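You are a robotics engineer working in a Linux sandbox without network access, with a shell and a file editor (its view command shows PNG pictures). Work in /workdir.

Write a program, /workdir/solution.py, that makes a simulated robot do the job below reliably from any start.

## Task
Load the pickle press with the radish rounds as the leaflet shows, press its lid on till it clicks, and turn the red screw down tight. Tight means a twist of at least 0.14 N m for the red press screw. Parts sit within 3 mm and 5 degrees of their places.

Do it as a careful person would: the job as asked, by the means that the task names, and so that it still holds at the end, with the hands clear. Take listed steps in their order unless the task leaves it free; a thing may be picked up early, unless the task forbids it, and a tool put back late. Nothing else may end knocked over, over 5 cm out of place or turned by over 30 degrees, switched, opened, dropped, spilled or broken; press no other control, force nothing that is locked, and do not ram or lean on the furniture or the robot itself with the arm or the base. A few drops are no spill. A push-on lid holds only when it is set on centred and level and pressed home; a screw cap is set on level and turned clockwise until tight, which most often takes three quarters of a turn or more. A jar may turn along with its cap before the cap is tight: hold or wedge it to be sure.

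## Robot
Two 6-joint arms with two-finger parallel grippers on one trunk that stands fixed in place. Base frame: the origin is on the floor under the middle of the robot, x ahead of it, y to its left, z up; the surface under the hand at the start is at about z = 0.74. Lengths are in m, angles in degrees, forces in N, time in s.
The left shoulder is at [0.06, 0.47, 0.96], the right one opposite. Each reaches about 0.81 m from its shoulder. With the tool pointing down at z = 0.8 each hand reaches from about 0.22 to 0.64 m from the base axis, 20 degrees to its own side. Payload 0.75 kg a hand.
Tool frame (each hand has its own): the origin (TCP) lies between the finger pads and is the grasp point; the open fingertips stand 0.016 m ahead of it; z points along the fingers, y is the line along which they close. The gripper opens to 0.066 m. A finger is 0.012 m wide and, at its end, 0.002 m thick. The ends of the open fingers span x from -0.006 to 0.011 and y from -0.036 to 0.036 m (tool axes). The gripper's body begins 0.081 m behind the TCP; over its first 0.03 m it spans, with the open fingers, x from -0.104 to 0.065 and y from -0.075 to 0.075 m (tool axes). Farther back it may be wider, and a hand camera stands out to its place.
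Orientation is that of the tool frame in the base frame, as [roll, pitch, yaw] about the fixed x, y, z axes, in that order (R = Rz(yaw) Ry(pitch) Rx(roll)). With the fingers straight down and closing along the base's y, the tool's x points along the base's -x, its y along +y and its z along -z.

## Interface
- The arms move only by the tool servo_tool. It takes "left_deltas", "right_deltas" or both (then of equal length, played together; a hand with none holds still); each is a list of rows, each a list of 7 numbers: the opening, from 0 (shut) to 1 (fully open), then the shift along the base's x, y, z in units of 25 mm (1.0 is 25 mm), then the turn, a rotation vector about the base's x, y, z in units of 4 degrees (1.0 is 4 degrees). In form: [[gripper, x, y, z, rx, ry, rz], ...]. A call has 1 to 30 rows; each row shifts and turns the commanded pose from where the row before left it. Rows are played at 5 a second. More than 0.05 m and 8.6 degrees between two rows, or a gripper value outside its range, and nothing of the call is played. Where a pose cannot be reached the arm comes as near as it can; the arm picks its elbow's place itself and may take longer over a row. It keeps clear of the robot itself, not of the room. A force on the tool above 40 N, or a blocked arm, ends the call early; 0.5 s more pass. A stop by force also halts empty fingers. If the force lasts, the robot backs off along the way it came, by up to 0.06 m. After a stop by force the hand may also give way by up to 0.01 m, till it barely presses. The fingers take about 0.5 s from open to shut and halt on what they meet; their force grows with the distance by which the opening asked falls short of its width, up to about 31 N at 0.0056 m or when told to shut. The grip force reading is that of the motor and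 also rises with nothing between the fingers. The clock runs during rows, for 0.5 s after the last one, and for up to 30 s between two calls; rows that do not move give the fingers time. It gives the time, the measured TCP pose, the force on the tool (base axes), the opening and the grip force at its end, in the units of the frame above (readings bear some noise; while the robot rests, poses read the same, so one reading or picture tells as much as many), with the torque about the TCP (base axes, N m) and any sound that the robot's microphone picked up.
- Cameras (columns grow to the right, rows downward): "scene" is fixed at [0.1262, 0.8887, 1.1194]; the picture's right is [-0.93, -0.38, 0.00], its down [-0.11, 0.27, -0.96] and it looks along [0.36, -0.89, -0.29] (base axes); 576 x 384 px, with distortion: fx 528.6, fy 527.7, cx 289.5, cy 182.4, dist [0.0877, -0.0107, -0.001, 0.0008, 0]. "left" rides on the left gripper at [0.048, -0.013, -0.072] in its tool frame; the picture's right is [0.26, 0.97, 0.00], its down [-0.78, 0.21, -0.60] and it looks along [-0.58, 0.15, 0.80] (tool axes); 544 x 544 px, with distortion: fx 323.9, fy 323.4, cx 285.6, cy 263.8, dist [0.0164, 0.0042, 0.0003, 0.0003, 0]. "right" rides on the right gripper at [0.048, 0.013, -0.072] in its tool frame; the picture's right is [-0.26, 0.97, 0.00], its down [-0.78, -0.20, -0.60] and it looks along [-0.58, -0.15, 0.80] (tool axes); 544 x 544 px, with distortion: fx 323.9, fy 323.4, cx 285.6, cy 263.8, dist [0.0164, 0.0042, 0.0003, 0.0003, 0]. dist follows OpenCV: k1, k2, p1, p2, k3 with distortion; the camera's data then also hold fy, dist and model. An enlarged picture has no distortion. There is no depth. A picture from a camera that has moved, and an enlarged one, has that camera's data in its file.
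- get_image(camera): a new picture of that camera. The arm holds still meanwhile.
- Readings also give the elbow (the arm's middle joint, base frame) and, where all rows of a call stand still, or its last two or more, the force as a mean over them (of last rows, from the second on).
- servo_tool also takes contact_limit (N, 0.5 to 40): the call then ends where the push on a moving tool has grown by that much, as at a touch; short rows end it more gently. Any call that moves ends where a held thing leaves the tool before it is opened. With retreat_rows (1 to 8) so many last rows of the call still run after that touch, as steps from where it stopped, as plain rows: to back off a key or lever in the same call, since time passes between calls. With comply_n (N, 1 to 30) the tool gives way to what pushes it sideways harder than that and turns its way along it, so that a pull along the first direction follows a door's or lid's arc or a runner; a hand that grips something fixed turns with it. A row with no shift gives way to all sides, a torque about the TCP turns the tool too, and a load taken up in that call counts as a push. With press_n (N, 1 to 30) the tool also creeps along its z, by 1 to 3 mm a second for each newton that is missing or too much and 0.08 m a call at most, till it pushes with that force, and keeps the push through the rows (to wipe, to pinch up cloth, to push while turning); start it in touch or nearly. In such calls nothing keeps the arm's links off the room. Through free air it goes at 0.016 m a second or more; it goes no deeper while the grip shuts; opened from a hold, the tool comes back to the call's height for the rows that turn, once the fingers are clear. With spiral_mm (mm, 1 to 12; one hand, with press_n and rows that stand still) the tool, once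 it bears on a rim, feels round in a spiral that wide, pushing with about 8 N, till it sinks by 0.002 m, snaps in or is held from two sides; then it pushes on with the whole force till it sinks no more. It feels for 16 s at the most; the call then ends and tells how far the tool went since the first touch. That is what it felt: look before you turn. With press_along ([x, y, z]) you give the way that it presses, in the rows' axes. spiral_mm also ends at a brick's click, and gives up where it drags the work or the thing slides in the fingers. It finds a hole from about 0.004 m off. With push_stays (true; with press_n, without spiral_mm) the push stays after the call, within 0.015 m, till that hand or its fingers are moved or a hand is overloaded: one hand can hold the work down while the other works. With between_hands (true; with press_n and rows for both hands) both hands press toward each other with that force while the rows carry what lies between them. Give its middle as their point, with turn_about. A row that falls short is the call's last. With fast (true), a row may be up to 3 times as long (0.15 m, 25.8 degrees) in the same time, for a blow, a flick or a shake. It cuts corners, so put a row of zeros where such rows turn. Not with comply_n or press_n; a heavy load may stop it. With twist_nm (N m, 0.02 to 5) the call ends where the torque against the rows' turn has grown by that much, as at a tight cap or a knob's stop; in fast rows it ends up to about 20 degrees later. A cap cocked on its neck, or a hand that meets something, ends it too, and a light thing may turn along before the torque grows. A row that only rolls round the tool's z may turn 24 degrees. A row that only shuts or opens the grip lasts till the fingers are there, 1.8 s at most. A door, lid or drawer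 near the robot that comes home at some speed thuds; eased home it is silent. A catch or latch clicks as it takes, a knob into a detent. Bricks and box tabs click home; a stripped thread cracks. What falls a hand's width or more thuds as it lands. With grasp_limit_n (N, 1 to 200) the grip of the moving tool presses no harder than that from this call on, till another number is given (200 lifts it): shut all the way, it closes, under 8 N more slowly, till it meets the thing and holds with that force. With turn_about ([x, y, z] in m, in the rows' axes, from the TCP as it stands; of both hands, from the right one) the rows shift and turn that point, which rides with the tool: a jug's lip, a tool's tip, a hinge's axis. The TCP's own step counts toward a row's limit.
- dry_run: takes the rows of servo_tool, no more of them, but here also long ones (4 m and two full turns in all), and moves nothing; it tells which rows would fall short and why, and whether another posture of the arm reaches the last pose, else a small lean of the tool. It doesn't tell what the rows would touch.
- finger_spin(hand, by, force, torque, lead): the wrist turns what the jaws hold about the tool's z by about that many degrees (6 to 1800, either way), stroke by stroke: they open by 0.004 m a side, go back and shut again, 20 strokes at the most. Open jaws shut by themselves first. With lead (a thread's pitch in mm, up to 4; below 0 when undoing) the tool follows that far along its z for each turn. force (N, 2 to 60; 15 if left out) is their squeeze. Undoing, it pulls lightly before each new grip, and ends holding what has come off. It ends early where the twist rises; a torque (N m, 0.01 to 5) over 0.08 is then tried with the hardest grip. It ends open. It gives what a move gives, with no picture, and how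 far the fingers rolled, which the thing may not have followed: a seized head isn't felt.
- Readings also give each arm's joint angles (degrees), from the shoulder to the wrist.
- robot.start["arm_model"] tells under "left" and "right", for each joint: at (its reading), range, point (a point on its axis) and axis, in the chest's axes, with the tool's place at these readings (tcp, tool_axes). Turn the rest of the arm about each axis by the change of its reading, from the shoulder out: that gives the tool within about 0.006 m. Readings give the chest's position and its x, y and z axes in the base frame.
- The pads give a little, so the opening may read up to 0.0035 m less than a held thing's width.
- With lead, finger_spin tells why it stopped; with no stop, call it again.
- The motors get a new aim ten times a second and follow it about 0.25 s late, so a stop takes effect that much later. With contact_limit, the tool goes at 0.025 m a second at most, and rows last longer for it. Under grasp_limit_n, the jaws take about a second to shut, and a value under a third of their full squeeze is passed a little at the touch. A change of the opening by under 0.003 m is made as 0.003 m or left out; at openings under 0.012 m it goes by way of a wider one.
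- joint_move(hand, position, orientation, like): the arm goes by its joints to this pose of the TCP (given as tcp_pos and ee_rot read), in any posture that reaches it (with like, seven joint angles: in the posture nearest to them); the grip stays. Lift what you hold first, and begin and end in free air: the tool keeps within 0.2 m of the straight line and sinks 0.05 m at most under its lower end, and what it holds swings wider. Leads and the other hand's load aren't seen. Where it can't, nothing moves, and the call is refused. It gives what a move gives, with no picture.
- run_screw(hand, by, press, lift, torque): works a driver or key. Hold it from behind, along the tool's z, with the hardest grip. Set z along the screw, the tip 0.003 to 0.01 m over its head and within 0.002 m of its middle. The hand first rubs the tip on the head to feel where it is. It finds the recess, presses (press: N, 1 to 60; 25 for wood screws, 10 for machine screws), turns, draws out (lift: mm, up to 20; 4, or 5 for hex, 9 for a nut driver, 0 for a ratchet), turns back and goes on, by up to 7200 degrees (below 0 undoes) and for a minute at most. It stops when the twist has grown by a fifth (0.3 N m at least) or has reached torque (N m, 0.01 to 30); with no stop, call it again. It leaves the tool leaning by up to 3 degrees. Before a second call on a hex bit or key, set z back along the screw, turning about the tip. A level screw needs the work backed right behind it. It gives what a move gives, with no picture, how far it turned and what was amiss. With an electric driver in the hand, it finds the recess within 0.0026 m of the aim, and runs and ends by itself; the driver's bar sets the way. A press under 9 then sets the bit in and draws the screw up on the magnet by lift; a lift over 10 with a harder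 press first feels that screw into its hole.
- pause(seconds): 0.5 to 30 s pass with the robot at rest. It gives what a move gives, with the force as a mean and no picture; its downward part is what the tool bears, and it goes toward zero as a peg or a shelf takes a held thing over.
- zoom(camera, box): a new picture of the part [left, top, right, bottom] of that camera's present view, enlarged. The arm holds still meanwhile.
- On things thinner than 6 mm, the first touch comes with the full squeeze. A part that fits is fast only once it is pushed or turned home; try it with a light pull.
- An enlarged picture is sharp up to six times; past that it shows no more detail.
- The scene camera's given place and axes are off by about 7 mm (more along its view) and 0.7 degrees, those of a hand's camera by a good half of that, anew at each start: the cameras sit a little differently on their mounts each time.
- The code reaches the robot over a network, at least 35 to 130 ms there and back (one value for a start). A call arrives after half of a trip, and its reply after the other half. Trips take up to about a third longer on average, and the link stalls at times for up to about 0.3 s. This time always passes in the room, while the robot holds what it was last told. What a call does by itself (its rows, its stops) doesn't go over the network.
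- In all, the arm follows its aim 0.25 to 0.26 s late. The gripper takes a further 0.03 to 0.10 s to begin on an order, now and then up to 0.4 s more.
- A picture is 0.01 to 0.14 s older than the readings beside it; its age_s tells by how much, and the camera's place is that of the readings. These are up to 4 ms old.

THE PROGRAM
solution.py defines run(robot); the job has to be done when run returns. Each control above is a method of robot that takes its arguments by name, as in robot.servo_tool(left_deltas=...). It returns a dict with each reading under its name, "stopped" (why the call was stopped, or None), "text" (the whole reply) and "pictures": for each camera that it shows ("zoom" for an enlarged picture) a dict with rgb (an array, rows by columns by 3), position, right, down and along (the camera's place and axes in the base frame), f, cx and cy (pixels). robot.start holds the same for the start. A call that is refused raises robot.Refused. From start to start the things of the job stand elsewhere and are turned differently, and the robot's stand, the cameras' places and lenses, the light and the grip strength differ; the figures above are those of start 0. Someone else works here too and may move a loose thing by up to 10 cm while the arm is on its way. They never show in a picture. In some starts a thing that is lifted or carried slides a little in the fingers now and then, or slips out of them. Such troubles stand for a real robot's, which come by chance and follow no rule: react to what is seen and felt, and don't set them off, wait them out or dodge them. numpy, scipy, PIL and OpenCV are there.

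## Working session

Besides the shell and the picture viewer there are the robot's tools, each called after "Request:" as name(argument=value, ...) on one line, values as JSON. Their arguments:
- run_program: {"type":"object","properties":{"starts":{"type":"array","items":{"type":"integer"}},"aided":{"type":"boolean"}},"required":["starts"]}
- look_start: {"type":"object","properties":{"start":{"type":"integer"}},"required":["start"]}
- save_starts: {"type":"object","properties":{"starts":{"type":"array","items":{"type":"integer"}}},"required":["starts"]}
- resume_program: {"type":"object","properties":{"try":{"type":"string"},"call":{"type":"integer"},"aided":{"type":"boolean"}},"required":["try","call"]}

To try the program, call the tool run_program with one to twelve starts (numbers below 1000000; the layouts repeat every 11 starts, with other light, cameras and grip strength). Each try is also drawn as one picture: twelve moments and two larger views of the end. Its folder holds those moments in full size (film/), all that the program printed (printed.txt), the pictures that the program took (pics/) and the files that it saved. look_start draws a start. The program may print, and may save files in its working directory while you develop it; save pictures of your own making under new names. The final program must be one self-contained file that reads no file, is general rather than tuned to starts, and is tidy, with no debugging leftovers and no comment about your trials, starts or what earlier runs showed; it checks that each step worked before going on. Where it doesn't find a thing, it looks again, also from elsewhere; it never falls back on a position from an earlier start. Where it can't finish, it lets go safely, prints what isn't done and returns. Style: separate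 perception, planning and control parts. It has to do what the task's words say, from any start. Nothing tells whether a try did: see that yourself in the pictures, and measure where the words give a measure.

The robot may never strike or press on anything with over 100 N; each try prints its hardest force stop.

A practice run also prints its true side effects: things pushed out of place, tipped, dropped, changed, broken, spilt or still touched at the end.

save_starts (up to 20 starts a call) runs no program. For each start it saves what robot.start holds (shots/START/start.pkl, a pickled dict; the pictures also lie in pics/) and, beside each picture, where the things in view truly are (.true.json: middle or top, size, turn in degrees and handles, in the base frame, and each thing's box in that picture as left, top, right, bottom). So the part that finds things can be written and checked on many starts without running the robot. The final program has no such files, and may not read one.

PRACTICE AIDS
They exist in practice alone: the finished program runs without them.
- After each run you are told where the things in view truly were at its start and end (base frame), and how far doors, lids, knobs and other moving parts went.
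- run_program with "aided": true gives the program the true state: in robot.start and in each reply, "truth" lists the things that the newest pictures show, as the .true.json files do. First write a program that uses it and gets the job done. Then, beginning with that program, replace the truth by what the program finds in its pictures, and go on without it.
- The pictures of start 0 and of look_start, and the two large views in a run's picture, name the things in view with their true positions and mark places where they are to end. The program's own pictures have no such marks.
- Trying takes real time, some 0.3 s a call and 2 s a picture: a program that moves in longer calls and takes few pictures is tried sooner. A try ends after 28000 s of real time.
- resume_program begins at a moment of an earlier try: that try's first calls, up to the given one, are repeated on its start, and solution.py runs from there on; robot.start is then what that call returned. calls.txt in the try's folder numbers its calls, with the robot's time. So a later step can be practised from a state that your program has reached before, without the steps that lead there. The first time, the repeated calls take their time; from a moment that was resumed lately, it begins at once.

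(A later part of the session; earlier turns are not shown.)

View /workdir/tmp/scene_a.png

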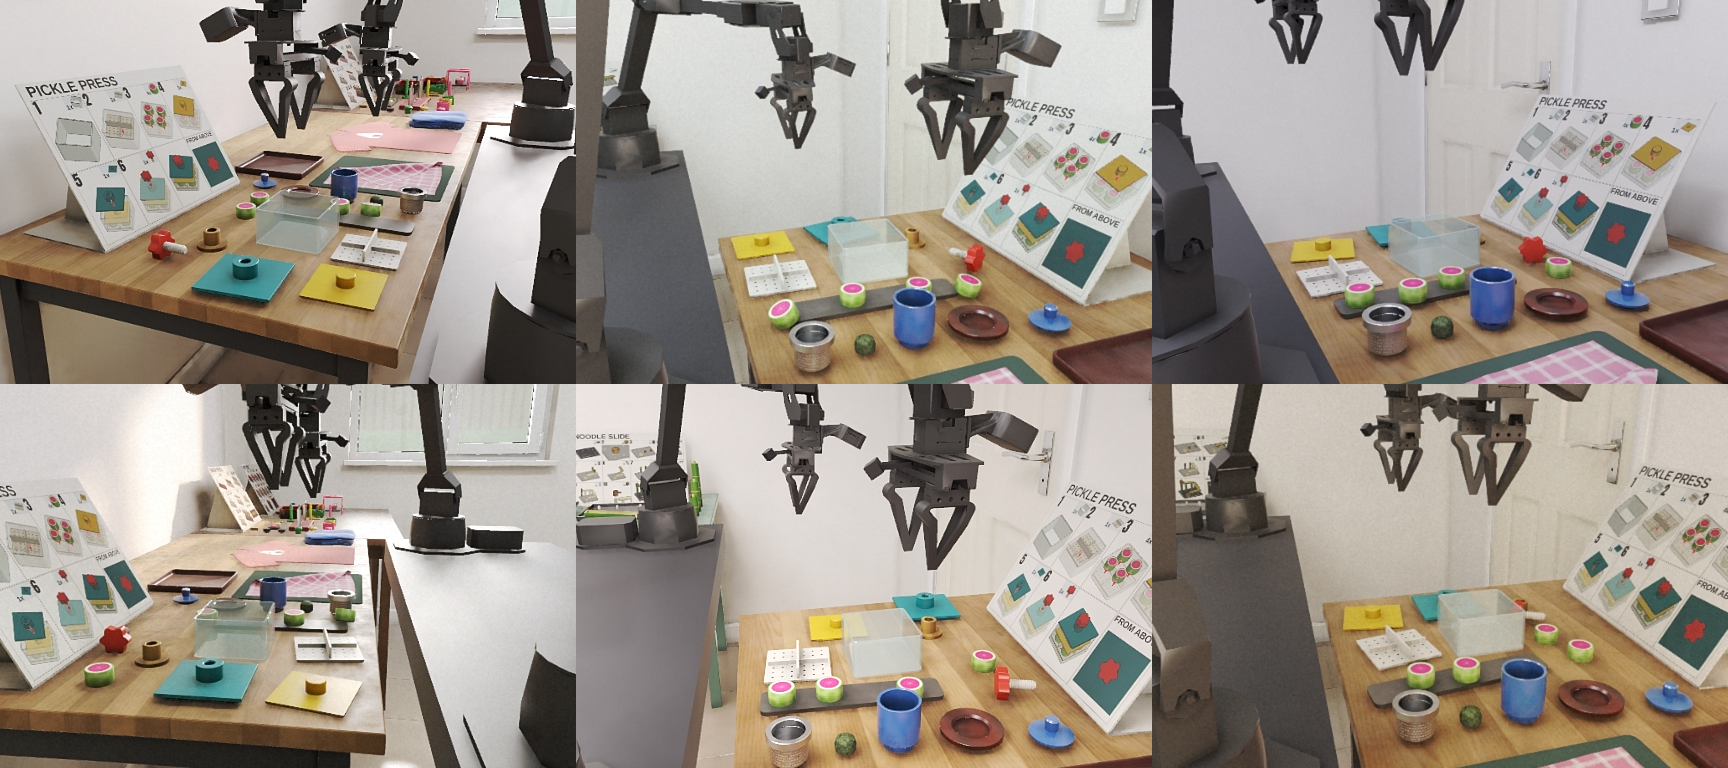

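View /workdir/tmp/scene_b.png

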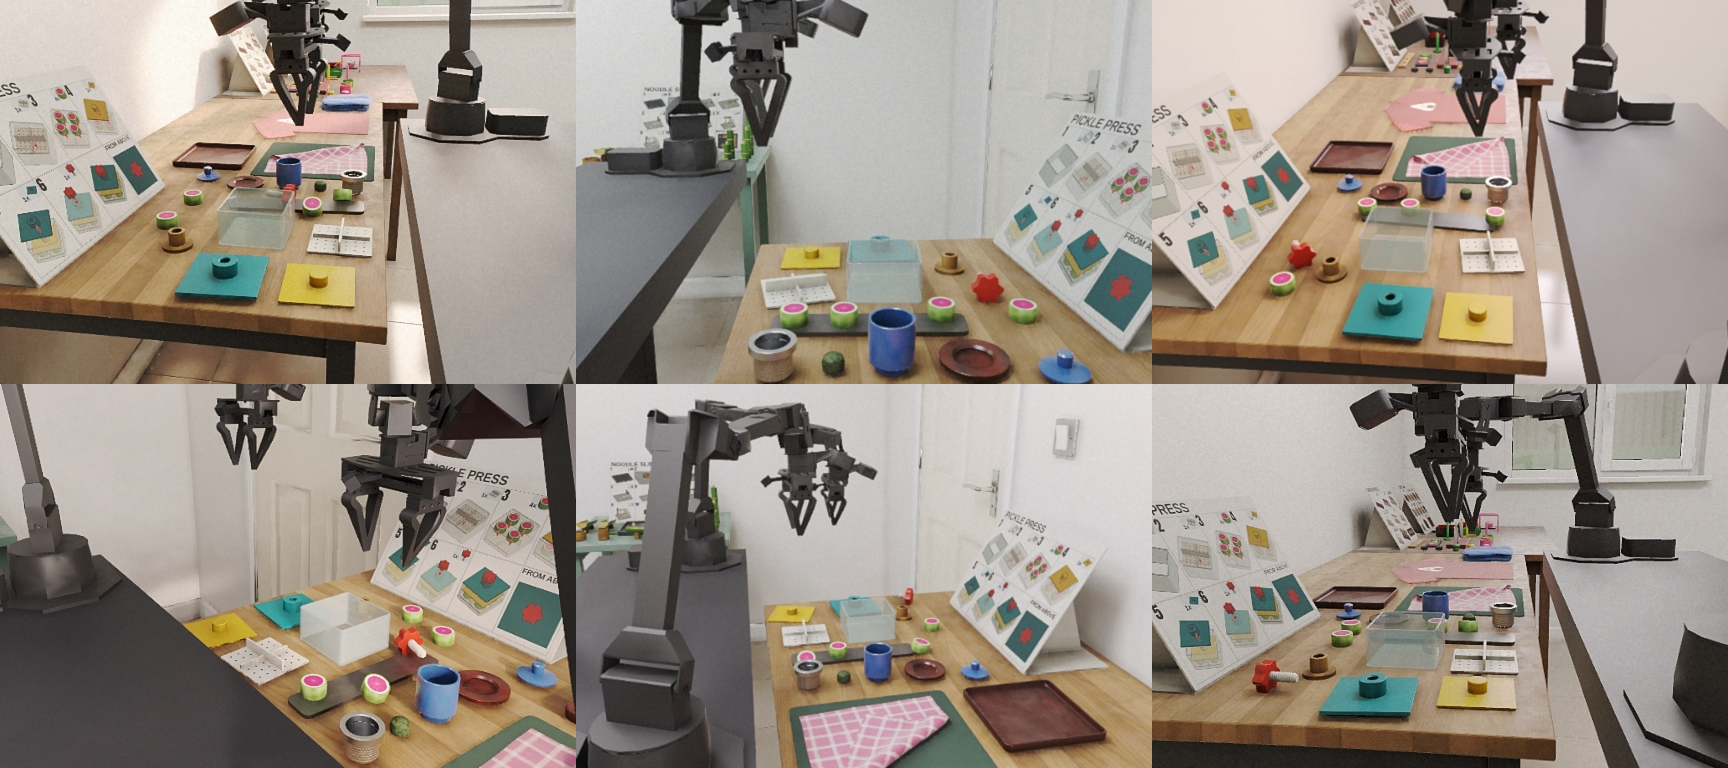

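```bash
cd /workdir; python3 -c "
import json,pickle
for s in range(20):
    T={}
    for c in ('scene','left','right'):
        for t in json.load(open(f'shots/{s}/pics/000_{c}.true.json'))['things']:
            T[(t['name'],tuple(t.get('centre',[])))]=t
    d=pickle.load(open(f'shots/{s}/start.pkl','rb'))
    print('start',s,'L',d['left_tcp_pos'],d['left_ee_rot'],'R',d['right_tcp_pos'],d['right_ee_rot'],'cam',d['pictures']['scene']['position'], d['chest position'], d['arm_model']['left']['point'][1])
    if s<13:
      for (n,c),t in sorted(T.items()):
        if 'size' in t: print('   ',n,c,t['size'],t['yaw'],t['tilt'],t['foot_top_z'], {k:v for k,v in t.items() if k not in ('name','centre','size','yaw','tilt','foot_top_z','box')} or '')
"
```

```text
start 0 L [0.3795, 0.2715, 0.9883] [179.3, -1.0, 179.8] R [0.3459, -0.0604, 0.9645] [-178.9, -0.8, -179.7] cam [0.1262 0.8887 1.1194] [0.0002, -0.0, 0.9597] [0.06, 0.47, 0.0]
    blue guest cup (0.423, -0.13, 0.773) [0.056, 0.056, 0.066] -90.0 0 [0.74, 0.806] 
    drain rack (0.31, 0.095, 0.753) [0.106, 0.106, 0.025] -88.0 0 [0.74, 0.765] 
    pickle press lid (0.455, 0.261, 0.757) [0.116, 0.116, 0.034] -86.0 0 [0.74, 0.774] 
    pickle press tub (0.442, 0.082, 0.773) [0.116, 0.116, 0.066] -90.0 0 [0.74, 0.806] 
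    pressure plate (0.314, 0.222, 0.751) [0.105, 0.105, 0.022] -88.0 0 [0.74, 0.762] 
    radish dish (0.395, -0.025, 0.744) [0.054, 0.27, 0.008] -90.0 0 [0.74, 0.748] 
    radish round (0.35, -0.068, 0.755) [0.039, 0.039, 0.022] -105.0 15 [0.738, 0.772] 
    radish round (0.408, -0.05, 0.759) [0.039, 0.039, 0.022] -90.0 0 [0.748, 0.77] 
    radish round (0.576, 0.023, 0.751) [0.039, 0.039, 0.022] 79.0 0 [0.74, 0.762] 
    radish round (0.58, -0.048, 0.751) [0.039, 0.039, 0.022] 79.0 0 [0.74, 0.762] 
    red press screw (0.598, 0.239, 0.761) [0.048, 0.043, 0.056] 84.0 90 [0.74, 0.783] 
    screw holder (0.565, 0.17, 0.755) [0.052, 0.052, 0.03] -90.0 0 [0.74, 0.77] 
    steel tea infuser (0.283, -0.13, 0.762) [0.056, 0.055, 0.044] -90.0 0 [0.74, 0.784] 
    tea ball (0.353, -0.13, 0.751) [0.028, 0.028, 0.023] -90.0 0 [0.74, 0.763] 
    wooden saucer (0.523, -0.13, 0.746) [0.084, 0.084, 0.012] -90.0 0 [0.74, 0.752] 
start 1 L [0.3465, 0.0628, 0.9651] [178.9, -0.8, 179.6] R [0.4573, -0.3176, 1.005] [-179.7, -1.1, -179.9] cam [ 0.1362 -0.8413  1.1428] [0.0001, -0.0001, 0.96] [0.06, 0.47, 0.0]
    blue cup lid (0.62, -0.31, 0.755) [0.056, 0.056, 0.031] -90.0 0 [0.74, 0.771] 
    blue guest cup (0.423, -0.28, 0.773) [0.056, 0.056, 0.066] -90.0 0 [0.74, 0.806] 
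    drain rack (0.291, -0.038, 0.753) [0.106, 0.106, 0.025] -94.0 0 [0.74, 0.765] 
    pickle press lid (0.45, 0.113, 0.757) [0.116, 0.116, 0.034] -79.0 0 [0.74, 0.774] 
    pickle press tub (0.446, -0.045, 0.773) [0.116, 0.116, 0.066] -94.0 0 [0.74, 0.806] 
    pressure plate (0.29, 0.115, 0.751) [0.105, 0.105, 0.022] -91.0 0 [0.74, 0.762] 
    radish dish (0.412, -0.165, 0.744) [0.054, 0.27, 0.008] -92.0 0 [0.74, 0.748] 
    radish round (0.269, -0.178, 0.757) [0.039, 0.039, 0.022] -29.0 23 [0.736, 0.778] 
    radish round (0.377, -0.164, 0.759) [0.039, 0.039, 0.022] -92.0 0 [0.748, 0.77] 
    radish round (0.479, -0.181, 0.759) [0.039, 0.039, 0.022] 114.0 0 [0.748, 0.77] 
    radish round (0.56, -0.192, 0.755) [0.039, 0.039, 0.022] -51.0 15 [0.738, 0.773] 
    red press screw (0.609, -0.101, 0.761) [0.048, 0.043, 0.056] 30.0 90 [0.74, 0.783] 
    screw holder (0.565, 0.02, 0.755) [0.052, 0.052, 0.03] -90.0 0 [0.74, 0.77] 
    steel tea infuser (0.283, -0.28, 0.762) [0.056, 0.055, 0.044] -90.0 0 [0.74, 0.784] 
    tea ball (0.353, -0.28, 0.751) [0.028, 0.028, 0.023] -90.0 0 [0.74, 0.763] 
    wooden saucer (0.523, -0.28, 0.746) [0.084, 0.084, 0.012] -90.0 0 [0.74, 0.752] 
start 2 L [0.2765, 0.0876, 1.083] [179.0, -0.6, 179.8] R [0.3315, -0.2543, 1.0671] [-179.3, -0.9, -179.9] cam [ 0.0813 -0.8042  1.0536] [-0.0, -0.0002, 0.9601] [0.06, 0.47, 0.0]
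    blue cup lid (0.62, -0.31, 0.755) [0.056, 0.056, 0.031] -90.0 0 [0.74, 0.771] 
    blue guest cup (0.423, -0.28, 0.773) [0.056, 0.056, 0.066] -90.0 0 [0.74, 0.806] 
    drain rack (0.29, -0.053, 0.753) [0.106, 0.106, 0.025] -90.0 0 [0.74, 0.765] 
    pickle press lid (0.458, 0.105, 0.757) [0.116, 0.116, 0.034] -96.0 0 [0.74, 0.774] 
    pickle press tub (0.454, -0.045, 0.773) [0.116, 0.116, 0.066] -84.0 0 [0.74, 0.806] 
    pressure plate (0.303, 0.091, 0.751) [0.105, 0.105, 0.022] 165.0 0 [0.74, 0.762] 
    radish dish (0.392, -0.164, 0.744) [0.054, 0.27, 0.008] -91.0 0 [0.74, 0.748] 
    radish round (0.288, -0.162, 0.759) [0.039, 0.039, 0.022] -91.0 0 [0.748, 0.77] 
    radish round (0.358, -0.181, 0.759) [0.039, 0.039, 0.022] -21.0 0 [0.748, 0.77] 
    radish round (0.426, -0.164, 0.759) [0.039, 0.039, 0.022] -91.0 0 [0.748, 0.77] 
    radish round (0.606, -0.183, 0.751) [0.039, 0.039, 0.022] 175.0 0 [0.74, 0.762] 
    red press screw (0.611, -0.1, 0.761) [0.048, 0.043, 0.056] -22.0 90 [0.74, 0.783] 
    steel tea infuser (0.283, -0.28, 0.762) [0.056, 0.055, 0.044] -90.0 0 [0.74, 0.784] 
    tea ball (0.353, -0.28, 0.751) [0.028, 0.028, 0.023] -90.0 0 [0.74, 0.763] 
    wooden saucer (0.523, -0.28, 0.746) [0.084, 0.084, 0.012] -90.0 0 [0.74, 0.752] 
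start 3 L [0.3563, 0.2193, 1.0326] [179.2, -0.9, 179.8] R [0.3341, -0.1123, 1.0013] [-179.1, -0.7, -179.7] cam [0.2608 0.8726 1.0615] [-0.0001, -0.0, 0.9599] [0.06, 0.47, 0.0]
    blue guest cup (0.423, -0.18, 0.773) [0.056, 0.056, 0.066] -90.0 0 [0.74, 0.806] 
    drain rack (0.298, 0.035, 0.753) [0.106, 0.106, 0.025] -81.0 0 [0.74, 0.765] 
    pickle press lid (0.453, 0.193, 0.757) [0.116, 0.116, 0.034] -90.0 0 [0.74, 0.774] 
    pickle press tub (0.449, 0.043, 0.773) [0.116, 0.116, 0.066] -88.0 0 [0.74, 0.806] 
    pressure plate (0.304, 0.199, 0.751) [0.105, 0.105, 0.022] 167.0 0 [0.74, 0.762] 
    radish dish (0.401, -0.077, 0.744) [0.054, 0.27, 0.008] -88.0 0 [0.74, 0.748] 
    radish round (0.273, -0.114, 0.757) [0.039, 0.039, 0.022] 139.0 23 [0.737, 0.778] 
    radish round (0.367, -0.078, 0.759) [0.039, 0.039, 0.022] -88.0 0 [0.748, 0.77] 
    radish round (0.529, -0.056, 0.759) [0.039, 0.039, 0.022] 107.0 0 [0.748, 0.77] 
    radish round (0.608, 0.203, 0.751) [0.039, 0.039, 0.022] -8.0 0 [0.74, 0.762] 
    red press screw (0.638, 0.069, 0.761) [0.048, 0.043, 0.056] -177.0 90 [0.74, 0.783] 
    screw holder (0.565, 0.12, 0.755) [0.052, 0.052, 0.03] -90.0 0 [0.74, 0.77] 
    steel tea infuser (0.283, -0.18, 0.762) [0.056, 0.055, 0.044] -90.0 0 [0.74, 0.784] 
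    tea ball (0.353, -0.18, 0.751) [0.028, 0.028, 0.023] -90.0 0 [0.74, 0.763] 
    wooden saucer (0.523, -0.18, 0.746) [0.084, 0.084, 0.012] -90.0 0 [0.74, 0.752] 
start 4 L [0.3411, 0.0913, 0.9882] [178.9, -0.8, 179.9] R [0.4357, -0.3206, 1.0195] [-179.6, -1.0, 180.0] cam [ 0.2621 -0.835   1.1801] [0.0001, 0.0001, 0.9599] [0.06, 0.47, 0.0]
    blue cup lid (0.62, -0.31, 0.755) [0.056, 0.056, 0.031] -90.0 0 [0.74, 0.771] 
    blue guest cup (0.423, -0.28, 0.773) [0.056, 0.056, 0.066] -90.0 0 [0.74, 0.806] 
    drain rack (0.314, -0.051, 0.753) [0.106, 0.106, 0.025] -95.0 0 [0.74, 0.765] 
    pickle press lid (0.593, 0.125, 0.757) [0.116, 0.116, 0.034] 176.0 0 [0.74, 0.774] 
    pickle press tub (0.453, -0.055, 0.773) [0.116, 0.116, 0.066] -90.0 0 [0.74, 0.806] 
    pressure plate (0.401, 0.082, 0.751) [0.105, 0.105, 0.022] -4.0 0 [0.74, 0.762] 
    radish dish (0.384, -0.164, 0.744) [0.054, 0.27, 0.008] -94.0 0 [0.74, 0.748] 
    radish round (0.281, -0.158, 0.759) [0.039, 0.039, 0.022] -94.0 0 [0.748, 0.77] 
    radish round (0.35, -0.162, 0.759) [0.039, 0.039, 0.022] -94.0 0 [0.748, 0.77] 
    radish round (0.465, -0.19, 0.759) [0.039, 0.039, 0.022] -97.0 0 [0.748, 0.77] 
    radish round (0.613, -0.119, 0.751) [0.039, 0.039, 0.022] 125.0 0 [0.74, 0.762] 
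    red press screw (0.622, -0.21, 0.761) [0.048, 0.043, 0.056] -108.0 90 [0.74, 0.783] 
    steel tea infuser (0.283, -0.28, 0.762) [0.056, 0.055, 0.044] -90.0 0 [0.74, 0.784] 
    tea ball (0.353, -0.28, 0.751) [0.028, 0.028, 0.023] -90.0 0 [0.74, 0.763] 
    wooden saucer (0.523, -0.28, 0.746) [0.084, 0.084, 0.012] -90.0 0 [0.74, 0.752] 
start 5 L [0.3455, 0.0719, 0.9995] [178.9, -0.8, 179.7] R [0.3811, -0.2401, 1.0307] [-179.3, -1.0, -179.7] cam [ 0.1405 -0.815   1.1311] [0.0002, -0.0001, 0.9599] [0.06, 0.47, 0.0]
    blue guest cup (0.423, -0.28, 0.773) [0.056, 0.056, 0.066] -90.0 0 [0.74, 0.806] 
    drain rack (0.312, -0.057, 0.753) [0.106, 0.106, 0.025] -80.0 0 [0.74, 0.765] 
    pickle press lid (0.442, 0.088, 0.757) [0.116, 0.116, 0.034] -92.0 0 [0.74, 0.774] 
    pickle press tub (0.453, -0.055, 0.773) [0.116, 0.116, 0.066] -90.0 0 [0.74, 0.806] 
    pressure plate (0.297, 0.082, 0.751) [0.105, 0.105, 0.022] -99.0 0 [0.74, 0.762] 
    radish dish (0.378, -0.178, 0.744) [0.054, 0.27, 0.008] -84.0 0 [0.74, 0.748] 
    radish round (0.317, -0.179, 0.759) [0.039, 0.039, 0.022] 179.0 0 [0.748, 0.77] 
    radish round (0.383, -0.182, 0.759) [0.039, 0.039, 0.022] -9.0 0 [0.748, 0.77] 
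    radish round (0.56, -0.09, 0.751) [0.039, 0.039, 0.022] 122.0 0 [0.74, 0.762] 
    radish round (0.582, -0.16, 0.751) [0.039, 0.039, 0.022] 82.0 0 [0.74, 0.762] 
    red press screw (0.558, -0.029, 0.761) [0.048, 0.043, 0.056] -121.0 90 [0.74, 0.783] 
    screw holder (0.565, 0.02, 0.755) [0.052, 0.052, 0.03] -90.0 0 [0.74, 0.77] 
    steel tea infuser (0.283, -0.28, 0.762) [0.056, 0.055, 0.044] -90.0 0 [0.74, 0.784] 
    tea ball (0.353, -0.28, 0.751) [0.028, 0.028, 0.023] -90.0 0 [0.74, 0.763] 
    wooden saucer (0.523, -0.28, 0.746) [0.084, 0.084, 0.012] -90.0 0 [0.74, 0.752] 
start 6 L [0.3429, 0.0834, 0.9979] [178.9, -0.8, 179.8] R [0.3614, -0.2094, 1.0289] [-179.4, -0.9, -179.7] cam [0.2382 0.7507 1.1473] [0.0001, -0.0001, 0.9599] [0.06, 0.47, 0.0]
    blue guest cup (0.423, -0.28, 0.773) [0.056, 0.056, 0.066] -90.0 0 [0.74, 0.806] 
    drain rack (0.29, -0.039, 0.753) [0.106, 0.106, 0.025] -90.0 0 [0.74, 0.765] 
    pickle press lid (0.453, 0.113, 0.757) [0.116, 0.116, 0.034] -87.0 0 [0.74, 0.774] 
    pickle press tub (0.44, -0.047, 0.773) [0.116, 0.116, 0.066] -91.0 0 [0.74, 0.806] 
    pressure plate (0.313, 0.108, 0.751) [0.105, 0.105, 0.022] -88.0 0 [0.74, 0.762] 
    radish dish (0.39, -0.177, 0.744) [0.054, 0.27, 0.008] -86.0 0 [0.74, 0.748] 
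    radish round (0.3, -0.215, 0.758) [0.039, 0.039, 0.022] -3.0 27 [0.738, 0.778] 
    radish round (0.354, -0.146, 0.757) [0.039, 0.039, 0.022] 4.0 22 [0.739, 0.775] 
    radish round (0.606, -0.171, 0.751) [0.039, 0.039, 0.022] -25.0 0 [0.74, 0.762] 
    radish round (0.614, -0.054, 0.751) [0.039, 0.039, 0.022] 176.0 0 [0.74, 0.762] 
    red press screw (0.423, -0.169, 0.769) [0.048, 0.043, 0.056] -101.0 90 [0.748, 0.791] 
    screw holder (0.565, 0.02, 0.755) [0.052, 0.052, 0.03] -90.0 0 [0.74, 0.77] 
    steel tea infuser (0.283, -0.28, 0.762) [0.056, 0.055, 0.044] -90.0 0 [0.74, 0.784] 
    tea ball (0.353, -0.28, 0.751) [0.028, 0.028, 0.023] -90.0 0 [0.74, 0.763] 
    wooden saucer (0.523, -0.28, 0.746) [0.084, 0.084, 0.012] -90.0 0 [0.74, 0.752] 
start 7 L [0.2862, 0.0395, 1.041] [178.7, -0.7, 179.7] R [0.3361, -0.3083, 1.0292] [-179.4, -0.9, -179.9] cam [ 0.396  -0.9064  1.0969] [0.0, -0.0001, 0.96] [0.06, 0.47, 0.0]
    blue cup lid (0.67, -0.36, 0.755) [0.056, 0.056, 0.031] -90.0 0 [0.74, 0.771] 
    blue guest cup (0.473, -0.33, 0.773) [0.056, 0.056, 0.066] -90.0 0 [0.74, 0.806] 
    drain rack (0.349, -0.101, 0.753) [0.106, 0.106, 0.025] 11.0 0 [0.74, 0.765] 
    pickle press lid (0.5, 0.053, 0.757) [0.116, 0.116, 0.034] -89.0 0 [0.74, 0.774] 
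    pickle press tub (0.49, -0.1, 0.773) [0.116, 0.116, 0.066] -6.0 0 [0.74, 0.806] 
    pressure plate (0.37, 0.044, 0.751) [0.105, 0.105, 0.022] -92.0 0 [0.74, 0.762] 
    radish dish (0.455, -0.228, 0.744) [0.054, 0.27, 0.008] -94.0 0 [0.74, 0.748] 
    radish round (0.352, -0.22, 0.759) [0.039, 0.039, 0.022] -94.0 0 [0.748, 0.77] 
    radish round (0.421, -0.225, 0.759) [0.039, 0.039, 0.022] -94.0 0 [0.748, 0.77] 
    radish round (0.558, -0.22, 0.759) [0.039, 0.039, 0.022] -1.0 0 [0.748, 0.77] 
    radish round (0.676, -0.217, 0.751) [0.039, 0.039, 0.022] 157.0 0 [0.74, 0.762] 
    red press screw (0.645, -0.137, 0.761) [0.048, 0.043, 0.056] -4.0 90 [0.74, 0.783] 
    steel tea infuser (0.333, -0.33, 0.762) [0.056, 0.055, 0.044] -90.0 0 [0.74, 0.784] 
    tea ball (0.403, -0.33, 0.751) [0.028, 0.028, 0.023] -90.0 0 [0.74, 0.763] 
    wooden saucer (0.573, -0.33, 0.746) [0.084, 0.084, 0.012] -90.0 0 [0.74, 0.752] 
start 8 L [0.3242, 0.1412, 1.0363] [179.0, -0.8, 179.8] R [0.2743, -0.0894, 1.0525] [-178.9, -0.7, -179.7] cam [0.2983 0.8445 1.2701] [0.0001, 0.0, 0.9598] [0.06, 0.47, 0.0]
    blue guest cup (0.423, -0.18, 0.773) [0.056, 0.056, 0.066] -90.0 0 [0.74, 0.806] 
    drain rack (0.295, 0.044, 0.753) [0.106, 0.106, 0.025] -83.0 0 [0.74, 0.765] 
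    pickle press lid (0.445, 0.214, 0.757) [0.116, 0.116, 0.034] -92.0 0 [0.74, 0.774] 
    pickle press tub (0.461, 0.049, 0.773) [0.116, 0.116, 0.066] -90.0 0 [0.74, 0.806] 
    pressure plate (0.313, 0.212, 0.751) [0.105, 0.105, 0.022] -91.0 0 [0.74, 0.762] 
    radish dish (0.423, -0.072, 0.744) [0.054, 0.27, 0.008] -95.0 0 [0.74, 0.748] 
    radish round (0.288, -0.072, 0.759) [0.039, 0.039, 0.022] 30.0 0 [0.748, 0.77] 
    radish round (0.462, -0.094, 0.759) [0.039, 0.039, 0.022] 118.0 0 [0.748, 0.77] 
    radish round (0.551, -0.09, 0.759) [0.039, 0.039, 0.022] -164.0 0 [0.748, 0.77] 
    radish round (0.631, 0.167, 0.751) [0.039, 0.039, 0.022] 95.0 0 [0.74, 0.762] 
    red press screw (0.634, 0.083, 0.761) [0.048, 0.043, 0.056] -145.0 90 [0.74, 0.783] 
    screw holder (0.565, 0.12, 0.755) [0.052, 0.052, 0.03] -90.0 0 [0.74, 0.77] 
    steel tea infuser (0.283, -0.18, 0.762) [0.056, 0.055, 0.044] -90.0 0 [0.74, 0.784] 
    tea ball (0.353, -0.18, 0.751) [0.028, 0.028, 0.023] -90.0 0 [0.74, 0.763] 
    wooden saucer (0.523, -0.18, 0.746) [0.084, 0.084, 0.012] -90.0 0 [0.74, 0.752] 
start 9 L [0.3772, 0.338, 1.0507] [179.6, -1.0, 179.9] R [0.3478, -0.0505, 0.9975] [-178.9, -0.9, -179.6] cam [-0.1148 -0.4772  1.2031] [-0.0001, 0.0001, 0.9601] [0.06, 0.47, 0.0]
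    blue guest cup (0.423, -0.08, 0.773) [0.056, 0.056, 0.066] -90.0 0 [0.74, 0.806] 
    drain rack (0.305, 0.178, 0.753) [0.106, 0.106, 0.025] -85.0 0 [0.74, 0.765] 
    pickle press lid (0.448, 0.297, 0.757) [0.116, 0.116, 0.034] -94.0 0 [0.74, 0.774] 
    pickle press tub (0.454, 0.149, 0.773) [0.116, 0.116, 0.066] -90.0 0 [0.74, 0.806] 
    pressure plate (0.294, 0.315, 0.751) [0.105, 0.105, 0.022] -96.0 0 [0.74, 0.762] 
    radish dish (0.401, 0.032, 0.744) [0.054, 0.27, 0.008] -92.0 0 [0.74, 0.748] 
    radish round (0.308, 0.049, 0.759) [0.039, 0.039, 0.022] 173.0 0 [0.748, 0.77] 
    radish round (0.382, -0.003, 0.756) [0.039, 0.039, 0.022] 103.0 19 [0.738, 0.775] 
    radish round (0.602, 0.052, 0.751) [0.039, 0.039, 0.022] -97.0 0 [0.74, 0.762] 
    radish round (0.626, 0.146, 0.751) [0.039, 0.039, 0.022] -80.0 0 [0.74, 0.762] 
    red press screw (0.506, 0.034, 0.769) [0.048, 0.043, 0.056] 161.0 90 [0.748, 0.791] 
    screw holder (0.565, 0.22, 0.755) [0.052, 0.052, 0.03] -90.0 0 [0.74, 0.77] 
    steel tea infuser (0.283, -0.08, 0.762) [0.056, 0.055, 0.044] -90.0 0 [0.74, 0.784] 
    tea ball (0.353, -0.08, 0.751) [0.028, 0.028, 0.023] -90.0 0 [0.74, 0.763] 
    wooden saucer (0.523, -0.08, 0.746) [0.084, 0.084, 0.012] -90.0 0 [0.74, 0.752] 
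start 10 L [0.4048, 0.2988, 0.9921] [179.4, -1.0, 179.9] R [0.2798, -0.0703, 1.0544] [-179.0, -0.5, -179.7] cam [ 0.1888 -1.0605  1.2687] [0.0001, -0.0001, 0.96] [0.06, 0.47, 0.0]
    blue guest cup (0.423, -0.13, 0.773) [0.056, 0.056, 0.066] -90.0 0 [0.74, 0.806] 
    drain rack (0.303, 0.104, 0.753) [0.106, 0.106, 0.025] -92.0 0 [0.74, 0.765] 
    pickle press lid (0.454, 0.246, 0.757) [0.116, 0.116, 0.034] -85.0 0 [0.74, 0.774] 
    pickle press tub (0.453, 0.095, 0.773) [0.116, 0.116, 0.066] -90.0 0 [0.74, 0.806] 
    pressure plate (0.285, 0.246, 0.751) [0.105, 0.105, 0.022] 162.0 0 [0.74, 0.762] 
    radish dish (0.395, -0.025, 0.744) [0.054, 0.27, 0.008] -90.0 0 [0.74, 0.748] 
    radish round (0.287, -0.057, 0.758) [0.039, 0.039, 0.022] 60.0 26 [0.736, 0.779] 
    radish round (0.361, -0.025, 0.759) [0.039, 0.039, 0.022] -90.0 0 [0.748, 0.77] 
    radish round (0.545, -0.036, 0.755) [0.039, 0.039, 0.022] 153.0 15 [0.738, 0.773] 
    radish round (0.614, 0.081, 0.751) [0.039, 0.039, 0.022] -164.0 0 [0.74, 0.762] 
    red press screw (0.595, 0.273, 0.761) [0.048, 0.043, 0.056] 59.0 90 [0.74, 0.783] 
    screw holder (0.565, 0.17, 0.755) [0.052, 0.052, 0.03] -90.0 0 [0.74, 0.77] 
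    steel tea infuser (0.283, -0.13, 0.762) [0.056, 0.055, 0.044] -90.0 0 [0.74, 0.784] 
    tea ball (0.353, -0.13, 0.751) [0.028, 0.028, 0.023] -90.0 0 [0.74, 0.763] 
    wooden saucer (0.523, -0.13, 0.746) [0.084, 0.084, 0.012] -90.0 0 [0.74, 0.752] 
start 11 L [0.3432, 0.2913, 1.0082] [179.4, -1.0, 179.9] R [0.3468, -0.0543, 0.9647] [-178.9, -0.8, -179.6] cam [0.2655 0.9339 1.0548] [-0.0001, 0.0002, 0.9601] [0.06, 0.47, 0.0]
    blue guest cup (0.423, -0.13, 0.773) [0.056, 0.056, 0.066] -90.0 0 [0.74, 0.806] 
    drain rack (0.31, 0.095, 0.753) [0.106, 0.106, 0.025] -88.0 0 [0.74, 0.765] 
    pickle press lid (0.455, 0.261, 0.757) [0.116, 0.116, 0.034] -86.0 0 [0.74, 0.774] 
    pickle press tub (0.442, 0.082, 0.773) [0.116, 0.116, 0.066] -90.0 0 [0.74, 0.806] 
    pressure plate (0.314, 0.222, 0.751) [0.105, 0.105, 0.022] -88.0 0 [0.74, 0.762] 
    radish dish (0.395, -0.025, 0.744) [0.054, 0.27, 0.008] -90.0 0 [0.74, 0.748] 
    radish round (0.35, -0.068, 0.755) [0.039, 0.039, 0.022] -105.0 15 [0.738, 0.772] 
    radish round (0.408, -0.05, 0.759) [0.039, 0.039, 0.022] -90.0 0 [0.748, 0.77] 
    radish round (0.576, 0.023, 0.751) [0.039, 0.039, 0.022] 79.0 0 [0.74, 0.762] 
    radish round (0.58, -0.048, 0.751) [0.039, 0.039, 0.022] 79.0 0 [0.74, 0.762] 
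    red press screw (0.598, 0.239, 0.761) [0.048, 0.043, 0.056] 84.0 90 [0.74, 0.783] 
    screw holder (0.565, 0.17, 0.755) [0.052, 0.052, 0.03] -90.0 0 [0.74, 0.77] 
    steel tea infuser (0.283, -0.13, 0.762) [0.056, 0.055, 0.044] -90.0 0 [0.74, 0.784] 
    tea ball (0.353, -0.13, 0.751) [0.028, 0.028, 0.023] -90.0 0 [0.74, 0.763] 
    wooden saucer (0.523, -0.13, 0.746) [0.084, 0.084, 0.012] -90.0 0 [0.74, 0.752] 
start 12 L [0.3348, 0.112, 1.0191] [179.0, -0.8, 179.8] R [0.3081, -0.1737, 1.0774] [-179.2, -0.6, -179.9] cam [ 0.2986 -0.8647  1.052 ] [-0.0, 0.0001, 0.96] [0.06, 0.47, 0.0]
    blue guest cup (0.423, -0.28, 0.773) [0.056, 0.056, 0.066] -90.0 0 [0.74, 0.806] 
    drain rack (0.291, -0.038, 0.753) [0.106, 0.106, 0.025] -94.0 0 [0.74, 0.765] 
    pickle press lid (0.45, 0.113, 0.757) [0.116, 0.116, 0.034] -79.0 0 [0.74, 0.774] 
    pickle press tub (0.446, -0.045, 0.773) [0.116, 0.116, 0.066] -94.0 0 [0.74, 0.806] 
    pressure plate (0.29, 0.115, 0.751) [0.105, 0.105, 0.022] -91.0 0 [0.74, 0.762] 
    radish dish (0.412, -0.165, 0.744) [0.054, 0.27, 0.008] -92.0 0 [0.74, 0.748] 
    radish round (0.269, -0.178, 0.757) [0.039, 0.039, 0.022] -29.0 23 [0.736, 0.778] 
    radish round (0.377, -0.164, 0.759) [0.039, 0.039, 0.022] -92.0 0 [0.748, 0.77] 
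    radish round (0.479, -0.181, 0.759) [0.039, 0.039, 0.022] 114.0 0 [0.748, 0.77] 
    radish round (0.56, -0.192, 0.755) [0.039, 0.039, 0.022] -51.0 15 [0.738, 0.773] 
    red press screw (0.609, -0.101, 0.761) [0.048, 0.043, 0.056] 30.0 90 [0.74, 0.783] 
    screw holder (0.565, 0.02, 0.755) [0.052, 0.052, 0.03] -90.0 0 [0.74, 0.77] 
    steel tea infuser (0.283, -0.28, 0.762) [0.056, 0.055, 0.044] -90.0 0 [0.74, 0.784] 
    tea ball (0.353, -0.28, 0.751) [0.028, 0.028, 0.023] -90.0 0 [0.74, 0.763] 
    wooden saucer (0.523, -0.28, 0.746) [0.084, 0.084, 0.012] -90.0 0 [0.74, 0.752] 
start 13 L [0.2749, 0.0925, 1.053] [179.0, -0.6, 179.8] R [0.3078, -0.1734, 1.0897] [-179.2, -0.8, -179.7] cam [ 0.0628 -0.7652  1.1401] [-0.0, -0.0, 0.96] [0.06, 0.47, 0.0]
start 14 L [0.3499, 0.23, 1.0802] [179.2, -0.9, 179.9] R [0.3438, -0.0756, 0.9877] [-179.0, -0.7, -179.6] cam [ 0.0985 -0.7106  1.0906] [0.0002, -0.0001, 0.9599] [0.06, 0.47, 0.0]
start 15 L [0.2843, 0.0544, 1.0604] [178.8, -0.7, 179.8] R [0.4055, -0.2994, 1.0431] [-179.5, -1.1, -179.8] cam [ 0.0847 -0.7583  1.2241] [-0.0, -0.0001, 0.96] [0.06, 0.47, 0.0]
start 16 L [0.3423, 0.0875, 1.0208] [178.9, -0.8, 179.8] R [0.4055, -0.3019, 1.0083] [-179.5, -1.2, -179.7] cam [ 0.2057 -0.8442  1.2052] [-0.0, 0.0001, 0.9599] [0.06, 0.47, 0.0]
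start 17 L [0.3475, 0.0629, 1.0218] [178.9, -0.7, 179.8] R [0.4351, -0.3029, 1.0282] [-179.6, -1.2, -179.9] cam [0.2307 0.7444 1.0837] [0.0002, -0.0001, 0.9599] [0.06, 0.47, 0.0]
start 18 L [0.3426, 0.0846, 0.9658] [178.8, -0.9, 179.8] R [0.3906, -0.3385, 1.0686] [-179.6, -1.0, -180.0] cam [ 0.1183 -0.8107  1.2232] [-0.0001, -0.0001, 0.9598] [0.06, 0.47, 0.0]
start 19 L [0.3953, 0.2405, 1.0136] [179.3, -1.0, 179.8] R [0.327, -0.1321, 1.0185] [-179.0, -0.8, -179.7] cam [-0.037   1.1564  1.2108] [-0.0001, 0.0, 0.9599] [0.06, 0.47, 0.0]
```

```bash
cd /workdir; cat > solution.py <<'EOF'
import numpy as np
from PIL import Image
def run(robot):
    print(robot.start.get('truth'))
    for i,b in enumerate([[10,60,250,260],[20,85,120,175],[90,70,210,150],[70,140,170,240],[150,125,240,215],[140,215,240,275],[180,235,300,315],[290,215,420,320],[245,175,365,265]]):
        r=robot.zoom(camera='scene',box=b)
        print(r['text'])
        p=r['pictures']['zoom']
        print({k:(v if k!='rgb' else v.shape) for k,v in p.items()})
    r=robot.zoom(camera='right',box=[260,330,544,544])
    r=robot.zoom(camera='left',box=[160,160,300,330])
    r=robot.get_image(camera='left')
    print(r.keys())
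    r=robot.servo_tool(left_deltas=[[1,0,0,0,0,0,0]])
    print(r.keys(), r['text'])
    print(robot.dry_run(left_deltas=[[1,4,0,-4,0,0,0],[1,10,0,0,0,0,0]]))
    print([a for a in dir(robot) if not a.startswith('_')])
EOF
```

```text
(no output)
```

Request:
run_program(starts=[0], aided=true)

```text
start 0: the program ran to its end; ended at 2 s after 14 calls; force stops 0; side effects: none; picture: runs/002_start0/film.png
truly, at the start (base frame, m): pickle press tub middle [0.442, 0.082, 0.773], turned -90.0 degrees; drain rack middle [0.31, 0.095, 0.753], turned -88.0 degrees; pressure plate middle [0.314, 0.222, 0.751], turned -88.0 degrees; radish round middle [0.35, -0.068, 0.755], turned -105.0 degrees; radish round middle [0.576, 0.023, 0.751], turned 79.0 degrees; radish round middle [0.408, -0.05, 0.759], turned -90.0 degrees; radish round middle [0.58, -0.048, 0.751], turned 79.0 degrees; pickle press lid middle [0.455, 0.261, 0.757], turned -86.0 degrees; red press screw middle [0.598, 0.239, 0.761], turned 84.0 degrees; steel tea infuser middle [0.283, -0.13, 0.762], turned -90.0 degrees; tea ball middle [0.353, -0.13, 0.751], turned -90.0 degrees; radish dish middle [0.395, -0.025, 0.744], turned -90.0 degrees; blue guest cup middle [0.423, -0.13, 0.773], turned -90.0 degrees; wooden saucer middle [0.523, -0.13, 0.746], turned -90.0 degrees; screw holder middle [0.565, 0.17, 0.755], turned -90.0 degrees; pink napkin middle [0.367, -0.33, 0.746], its own corners [[0.253, -0.239, 0.744], [0.266, -0.483, 0.753], [0.369, -0.256, 0.745], [0.502, -0.224, 0.744]], 66% lying open
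truly, at the end (base frame, m): pickle press tub middle [0.442, 0.082, 0.773], turned -90.0 degrees; drain rack middle [0.31, 0.095, 0.753], turned -88.0 degrees; pressure plate middle [0.314, 0.222, 0.751], turned -88.0 degrees; radish round middle [0.35, -0.068, 0.755], turned -105.0 degrees; radish round middle [0.576, 0.023, 0.751], turned 79.0 degrees; radish round middle [0.408, -0.05, 0.759], turned -90.0 degrees; radish round middle [0.58, -0.048, 0.751], turned 79.0 degrees; pickle press lid middle [0.455, 0.261, 0.757], turned -86.0 degrees; red press screw middle [0.598, 0.239, 0.761], turned 84.0 degrees; steel tea infuser middle [0.283, -0.13, 0.762], turned -90.0 degrees; tea ball middle [0.353, -0.13, 0.751], turned -90.0 degrees; radish dish middle [0.395, -0.025, 0.744], turned -90.0 degrees; blue guest cup middle [0.423, -0.13, 0.773], turned -90.0 degrees; wooden saucer middle [0.523, -0.13, 0.746], turned -90.0 degrees; screw holder middle [0.565, 0.17, 0.755], turned -90.0 degrees; pink napkin middle [0.367, -0.33, 0.746], its own corners [[0.253, -0.239, 0.744], [0.266, -0.483, 0.753], [0.369, -0.256, 0.745], [0.502, -0.224, 0.744]], 66% lying open
 tub', 'centre': [0.442, 0.082, 0.773], 'size': [0.116, 0.116, 0.066], 'yaw': -90.0, 'tilt': 0, 'foot_top_z': [0.74, 0.806]}, {'name': 'drain rack', 'centre': [0.31, 0.095, 0.753], 'size': [0.106, 0.106, 0.025], 'yaw': -88.0, 'tilt': 0, 'foot_top_z': [0.74, 0.765]}, {'name': 'pressure plate', 'centre': [0.314, 0.222, 0.751], 'size': [0.105, 0.105, 0.022], 'yaw': -88.0, 'tilt': 0, 'foot_top_z': [0.74, 0.762]}, {'name': 'radish round', 'centre': [0.35, -0.068, 0.755], 'size': [0.039, 0.039, 0.022], 'yaw': -105.0, 'tilt': 15, 'foot_top_z': [0.738, 0.772]}, {'name': 'radish round', 'centre': [0.576, 0.023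, 0.751], 'size': [0.039, 0.039, 0.022], 'yaw': 79.0, 'tilt': 0, 'foot_top_z': [0.74, 0.762]}, {'name': 'radish round', 'centre': [0.408, -0.05, 0.759], 'size': [0.039, 0.039, 0.022], 'yaw': -90.0, 'tilt': 0, 'foot_top_z': [0.748, 0.77]}, {'name': 'radish round', 'centre': [0.58, -0.048, 0.751], 'size': [0.039, 0.039, 0.022], 'yaw': 79.0, 'tilt': 0, 'foot_top_z': [0.74, 0.762]}, {'name': 'pickle press lid', 'centre': [0.455, 0.261, 0.757], 'size': [0.116, 0.116, 0.034], 'yaw': -86.0, 'tilt': 0, 'foot_top_z': [0.74, 0.774]}, {'name': 'red press screw', 'centre': [0.598, 0.239, 0.761], 'size': [0.048, 0.043, 0.056], 'yaw': 84.0, 'tilt': 90, 'foot_top_z': [0.74, 0.783]}, {'name': 'steel tea infuser', 'centre': [0.283, -0.13, 0.762], 'size': [0.056, 0.055, 0.044], 'yaw': -90.0, 'tilt': 0, 'foot_top_z': [0.74, 0.784]}, {'name': 'tea ball', 'centre': [0.353, -0.13, 0.751], 'size': [0.028, 0.028, 0.023], 'yaw': -90.0, 'tilt': 0, 'foot_top_z': [0.74, 0.763]}, {'name': 'radish dish', 'centre': [0.395, -0.025, 0.744], 'size': [0.054, 0.27, 0.008], 'yaw': -90.0, 'tilt': 0, 'foot_top_z': [0.74, 0.748]}, {'name': 'blue guest cup', 'centre': [0.423, -0.13, 0.773], 'size': [0.056, 0.056, 0.066], 'yaw': -90.0, 'tilt': 0, 'foot_top_z': [0.74, 0.806]}, {'name': 'wooden saucer', 'centre': [0.523, -0.13, 0.746], 'size': [0.084, 0.084, 0.012], 'yaw': -90.0, 'tilt': 0, 'foot_top_z': [0.74, 0.752]}, {'name': 'screw holder', 'centre': [0.565, 0.17, 0.755], 'size': [0.052, 0.052, 0.03], 'yaw': -90.0, 'tilt': 0, 'foot_top_z': [0.74, 0.77]}, {'name': 'pink napkin', 'centre': [0.367, -0.33, 0.746], 'corners': [[0.253, -0.239, 0.744], [0.266, -0.483, 0.753], [0.505, -0.31, 0.752], [0.502, -0.224, 0.744]], 'top_z': 0.76, 'own_corners': [[0.253, -0.239, 0.744], [0.266, -0.483, 0.753], [0.369, -0.256,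 0.745], [0.502, -0.224, 0.744]], 'lies_open': 0.66}], 'pictures': {}}
['Refused', 'start']
```

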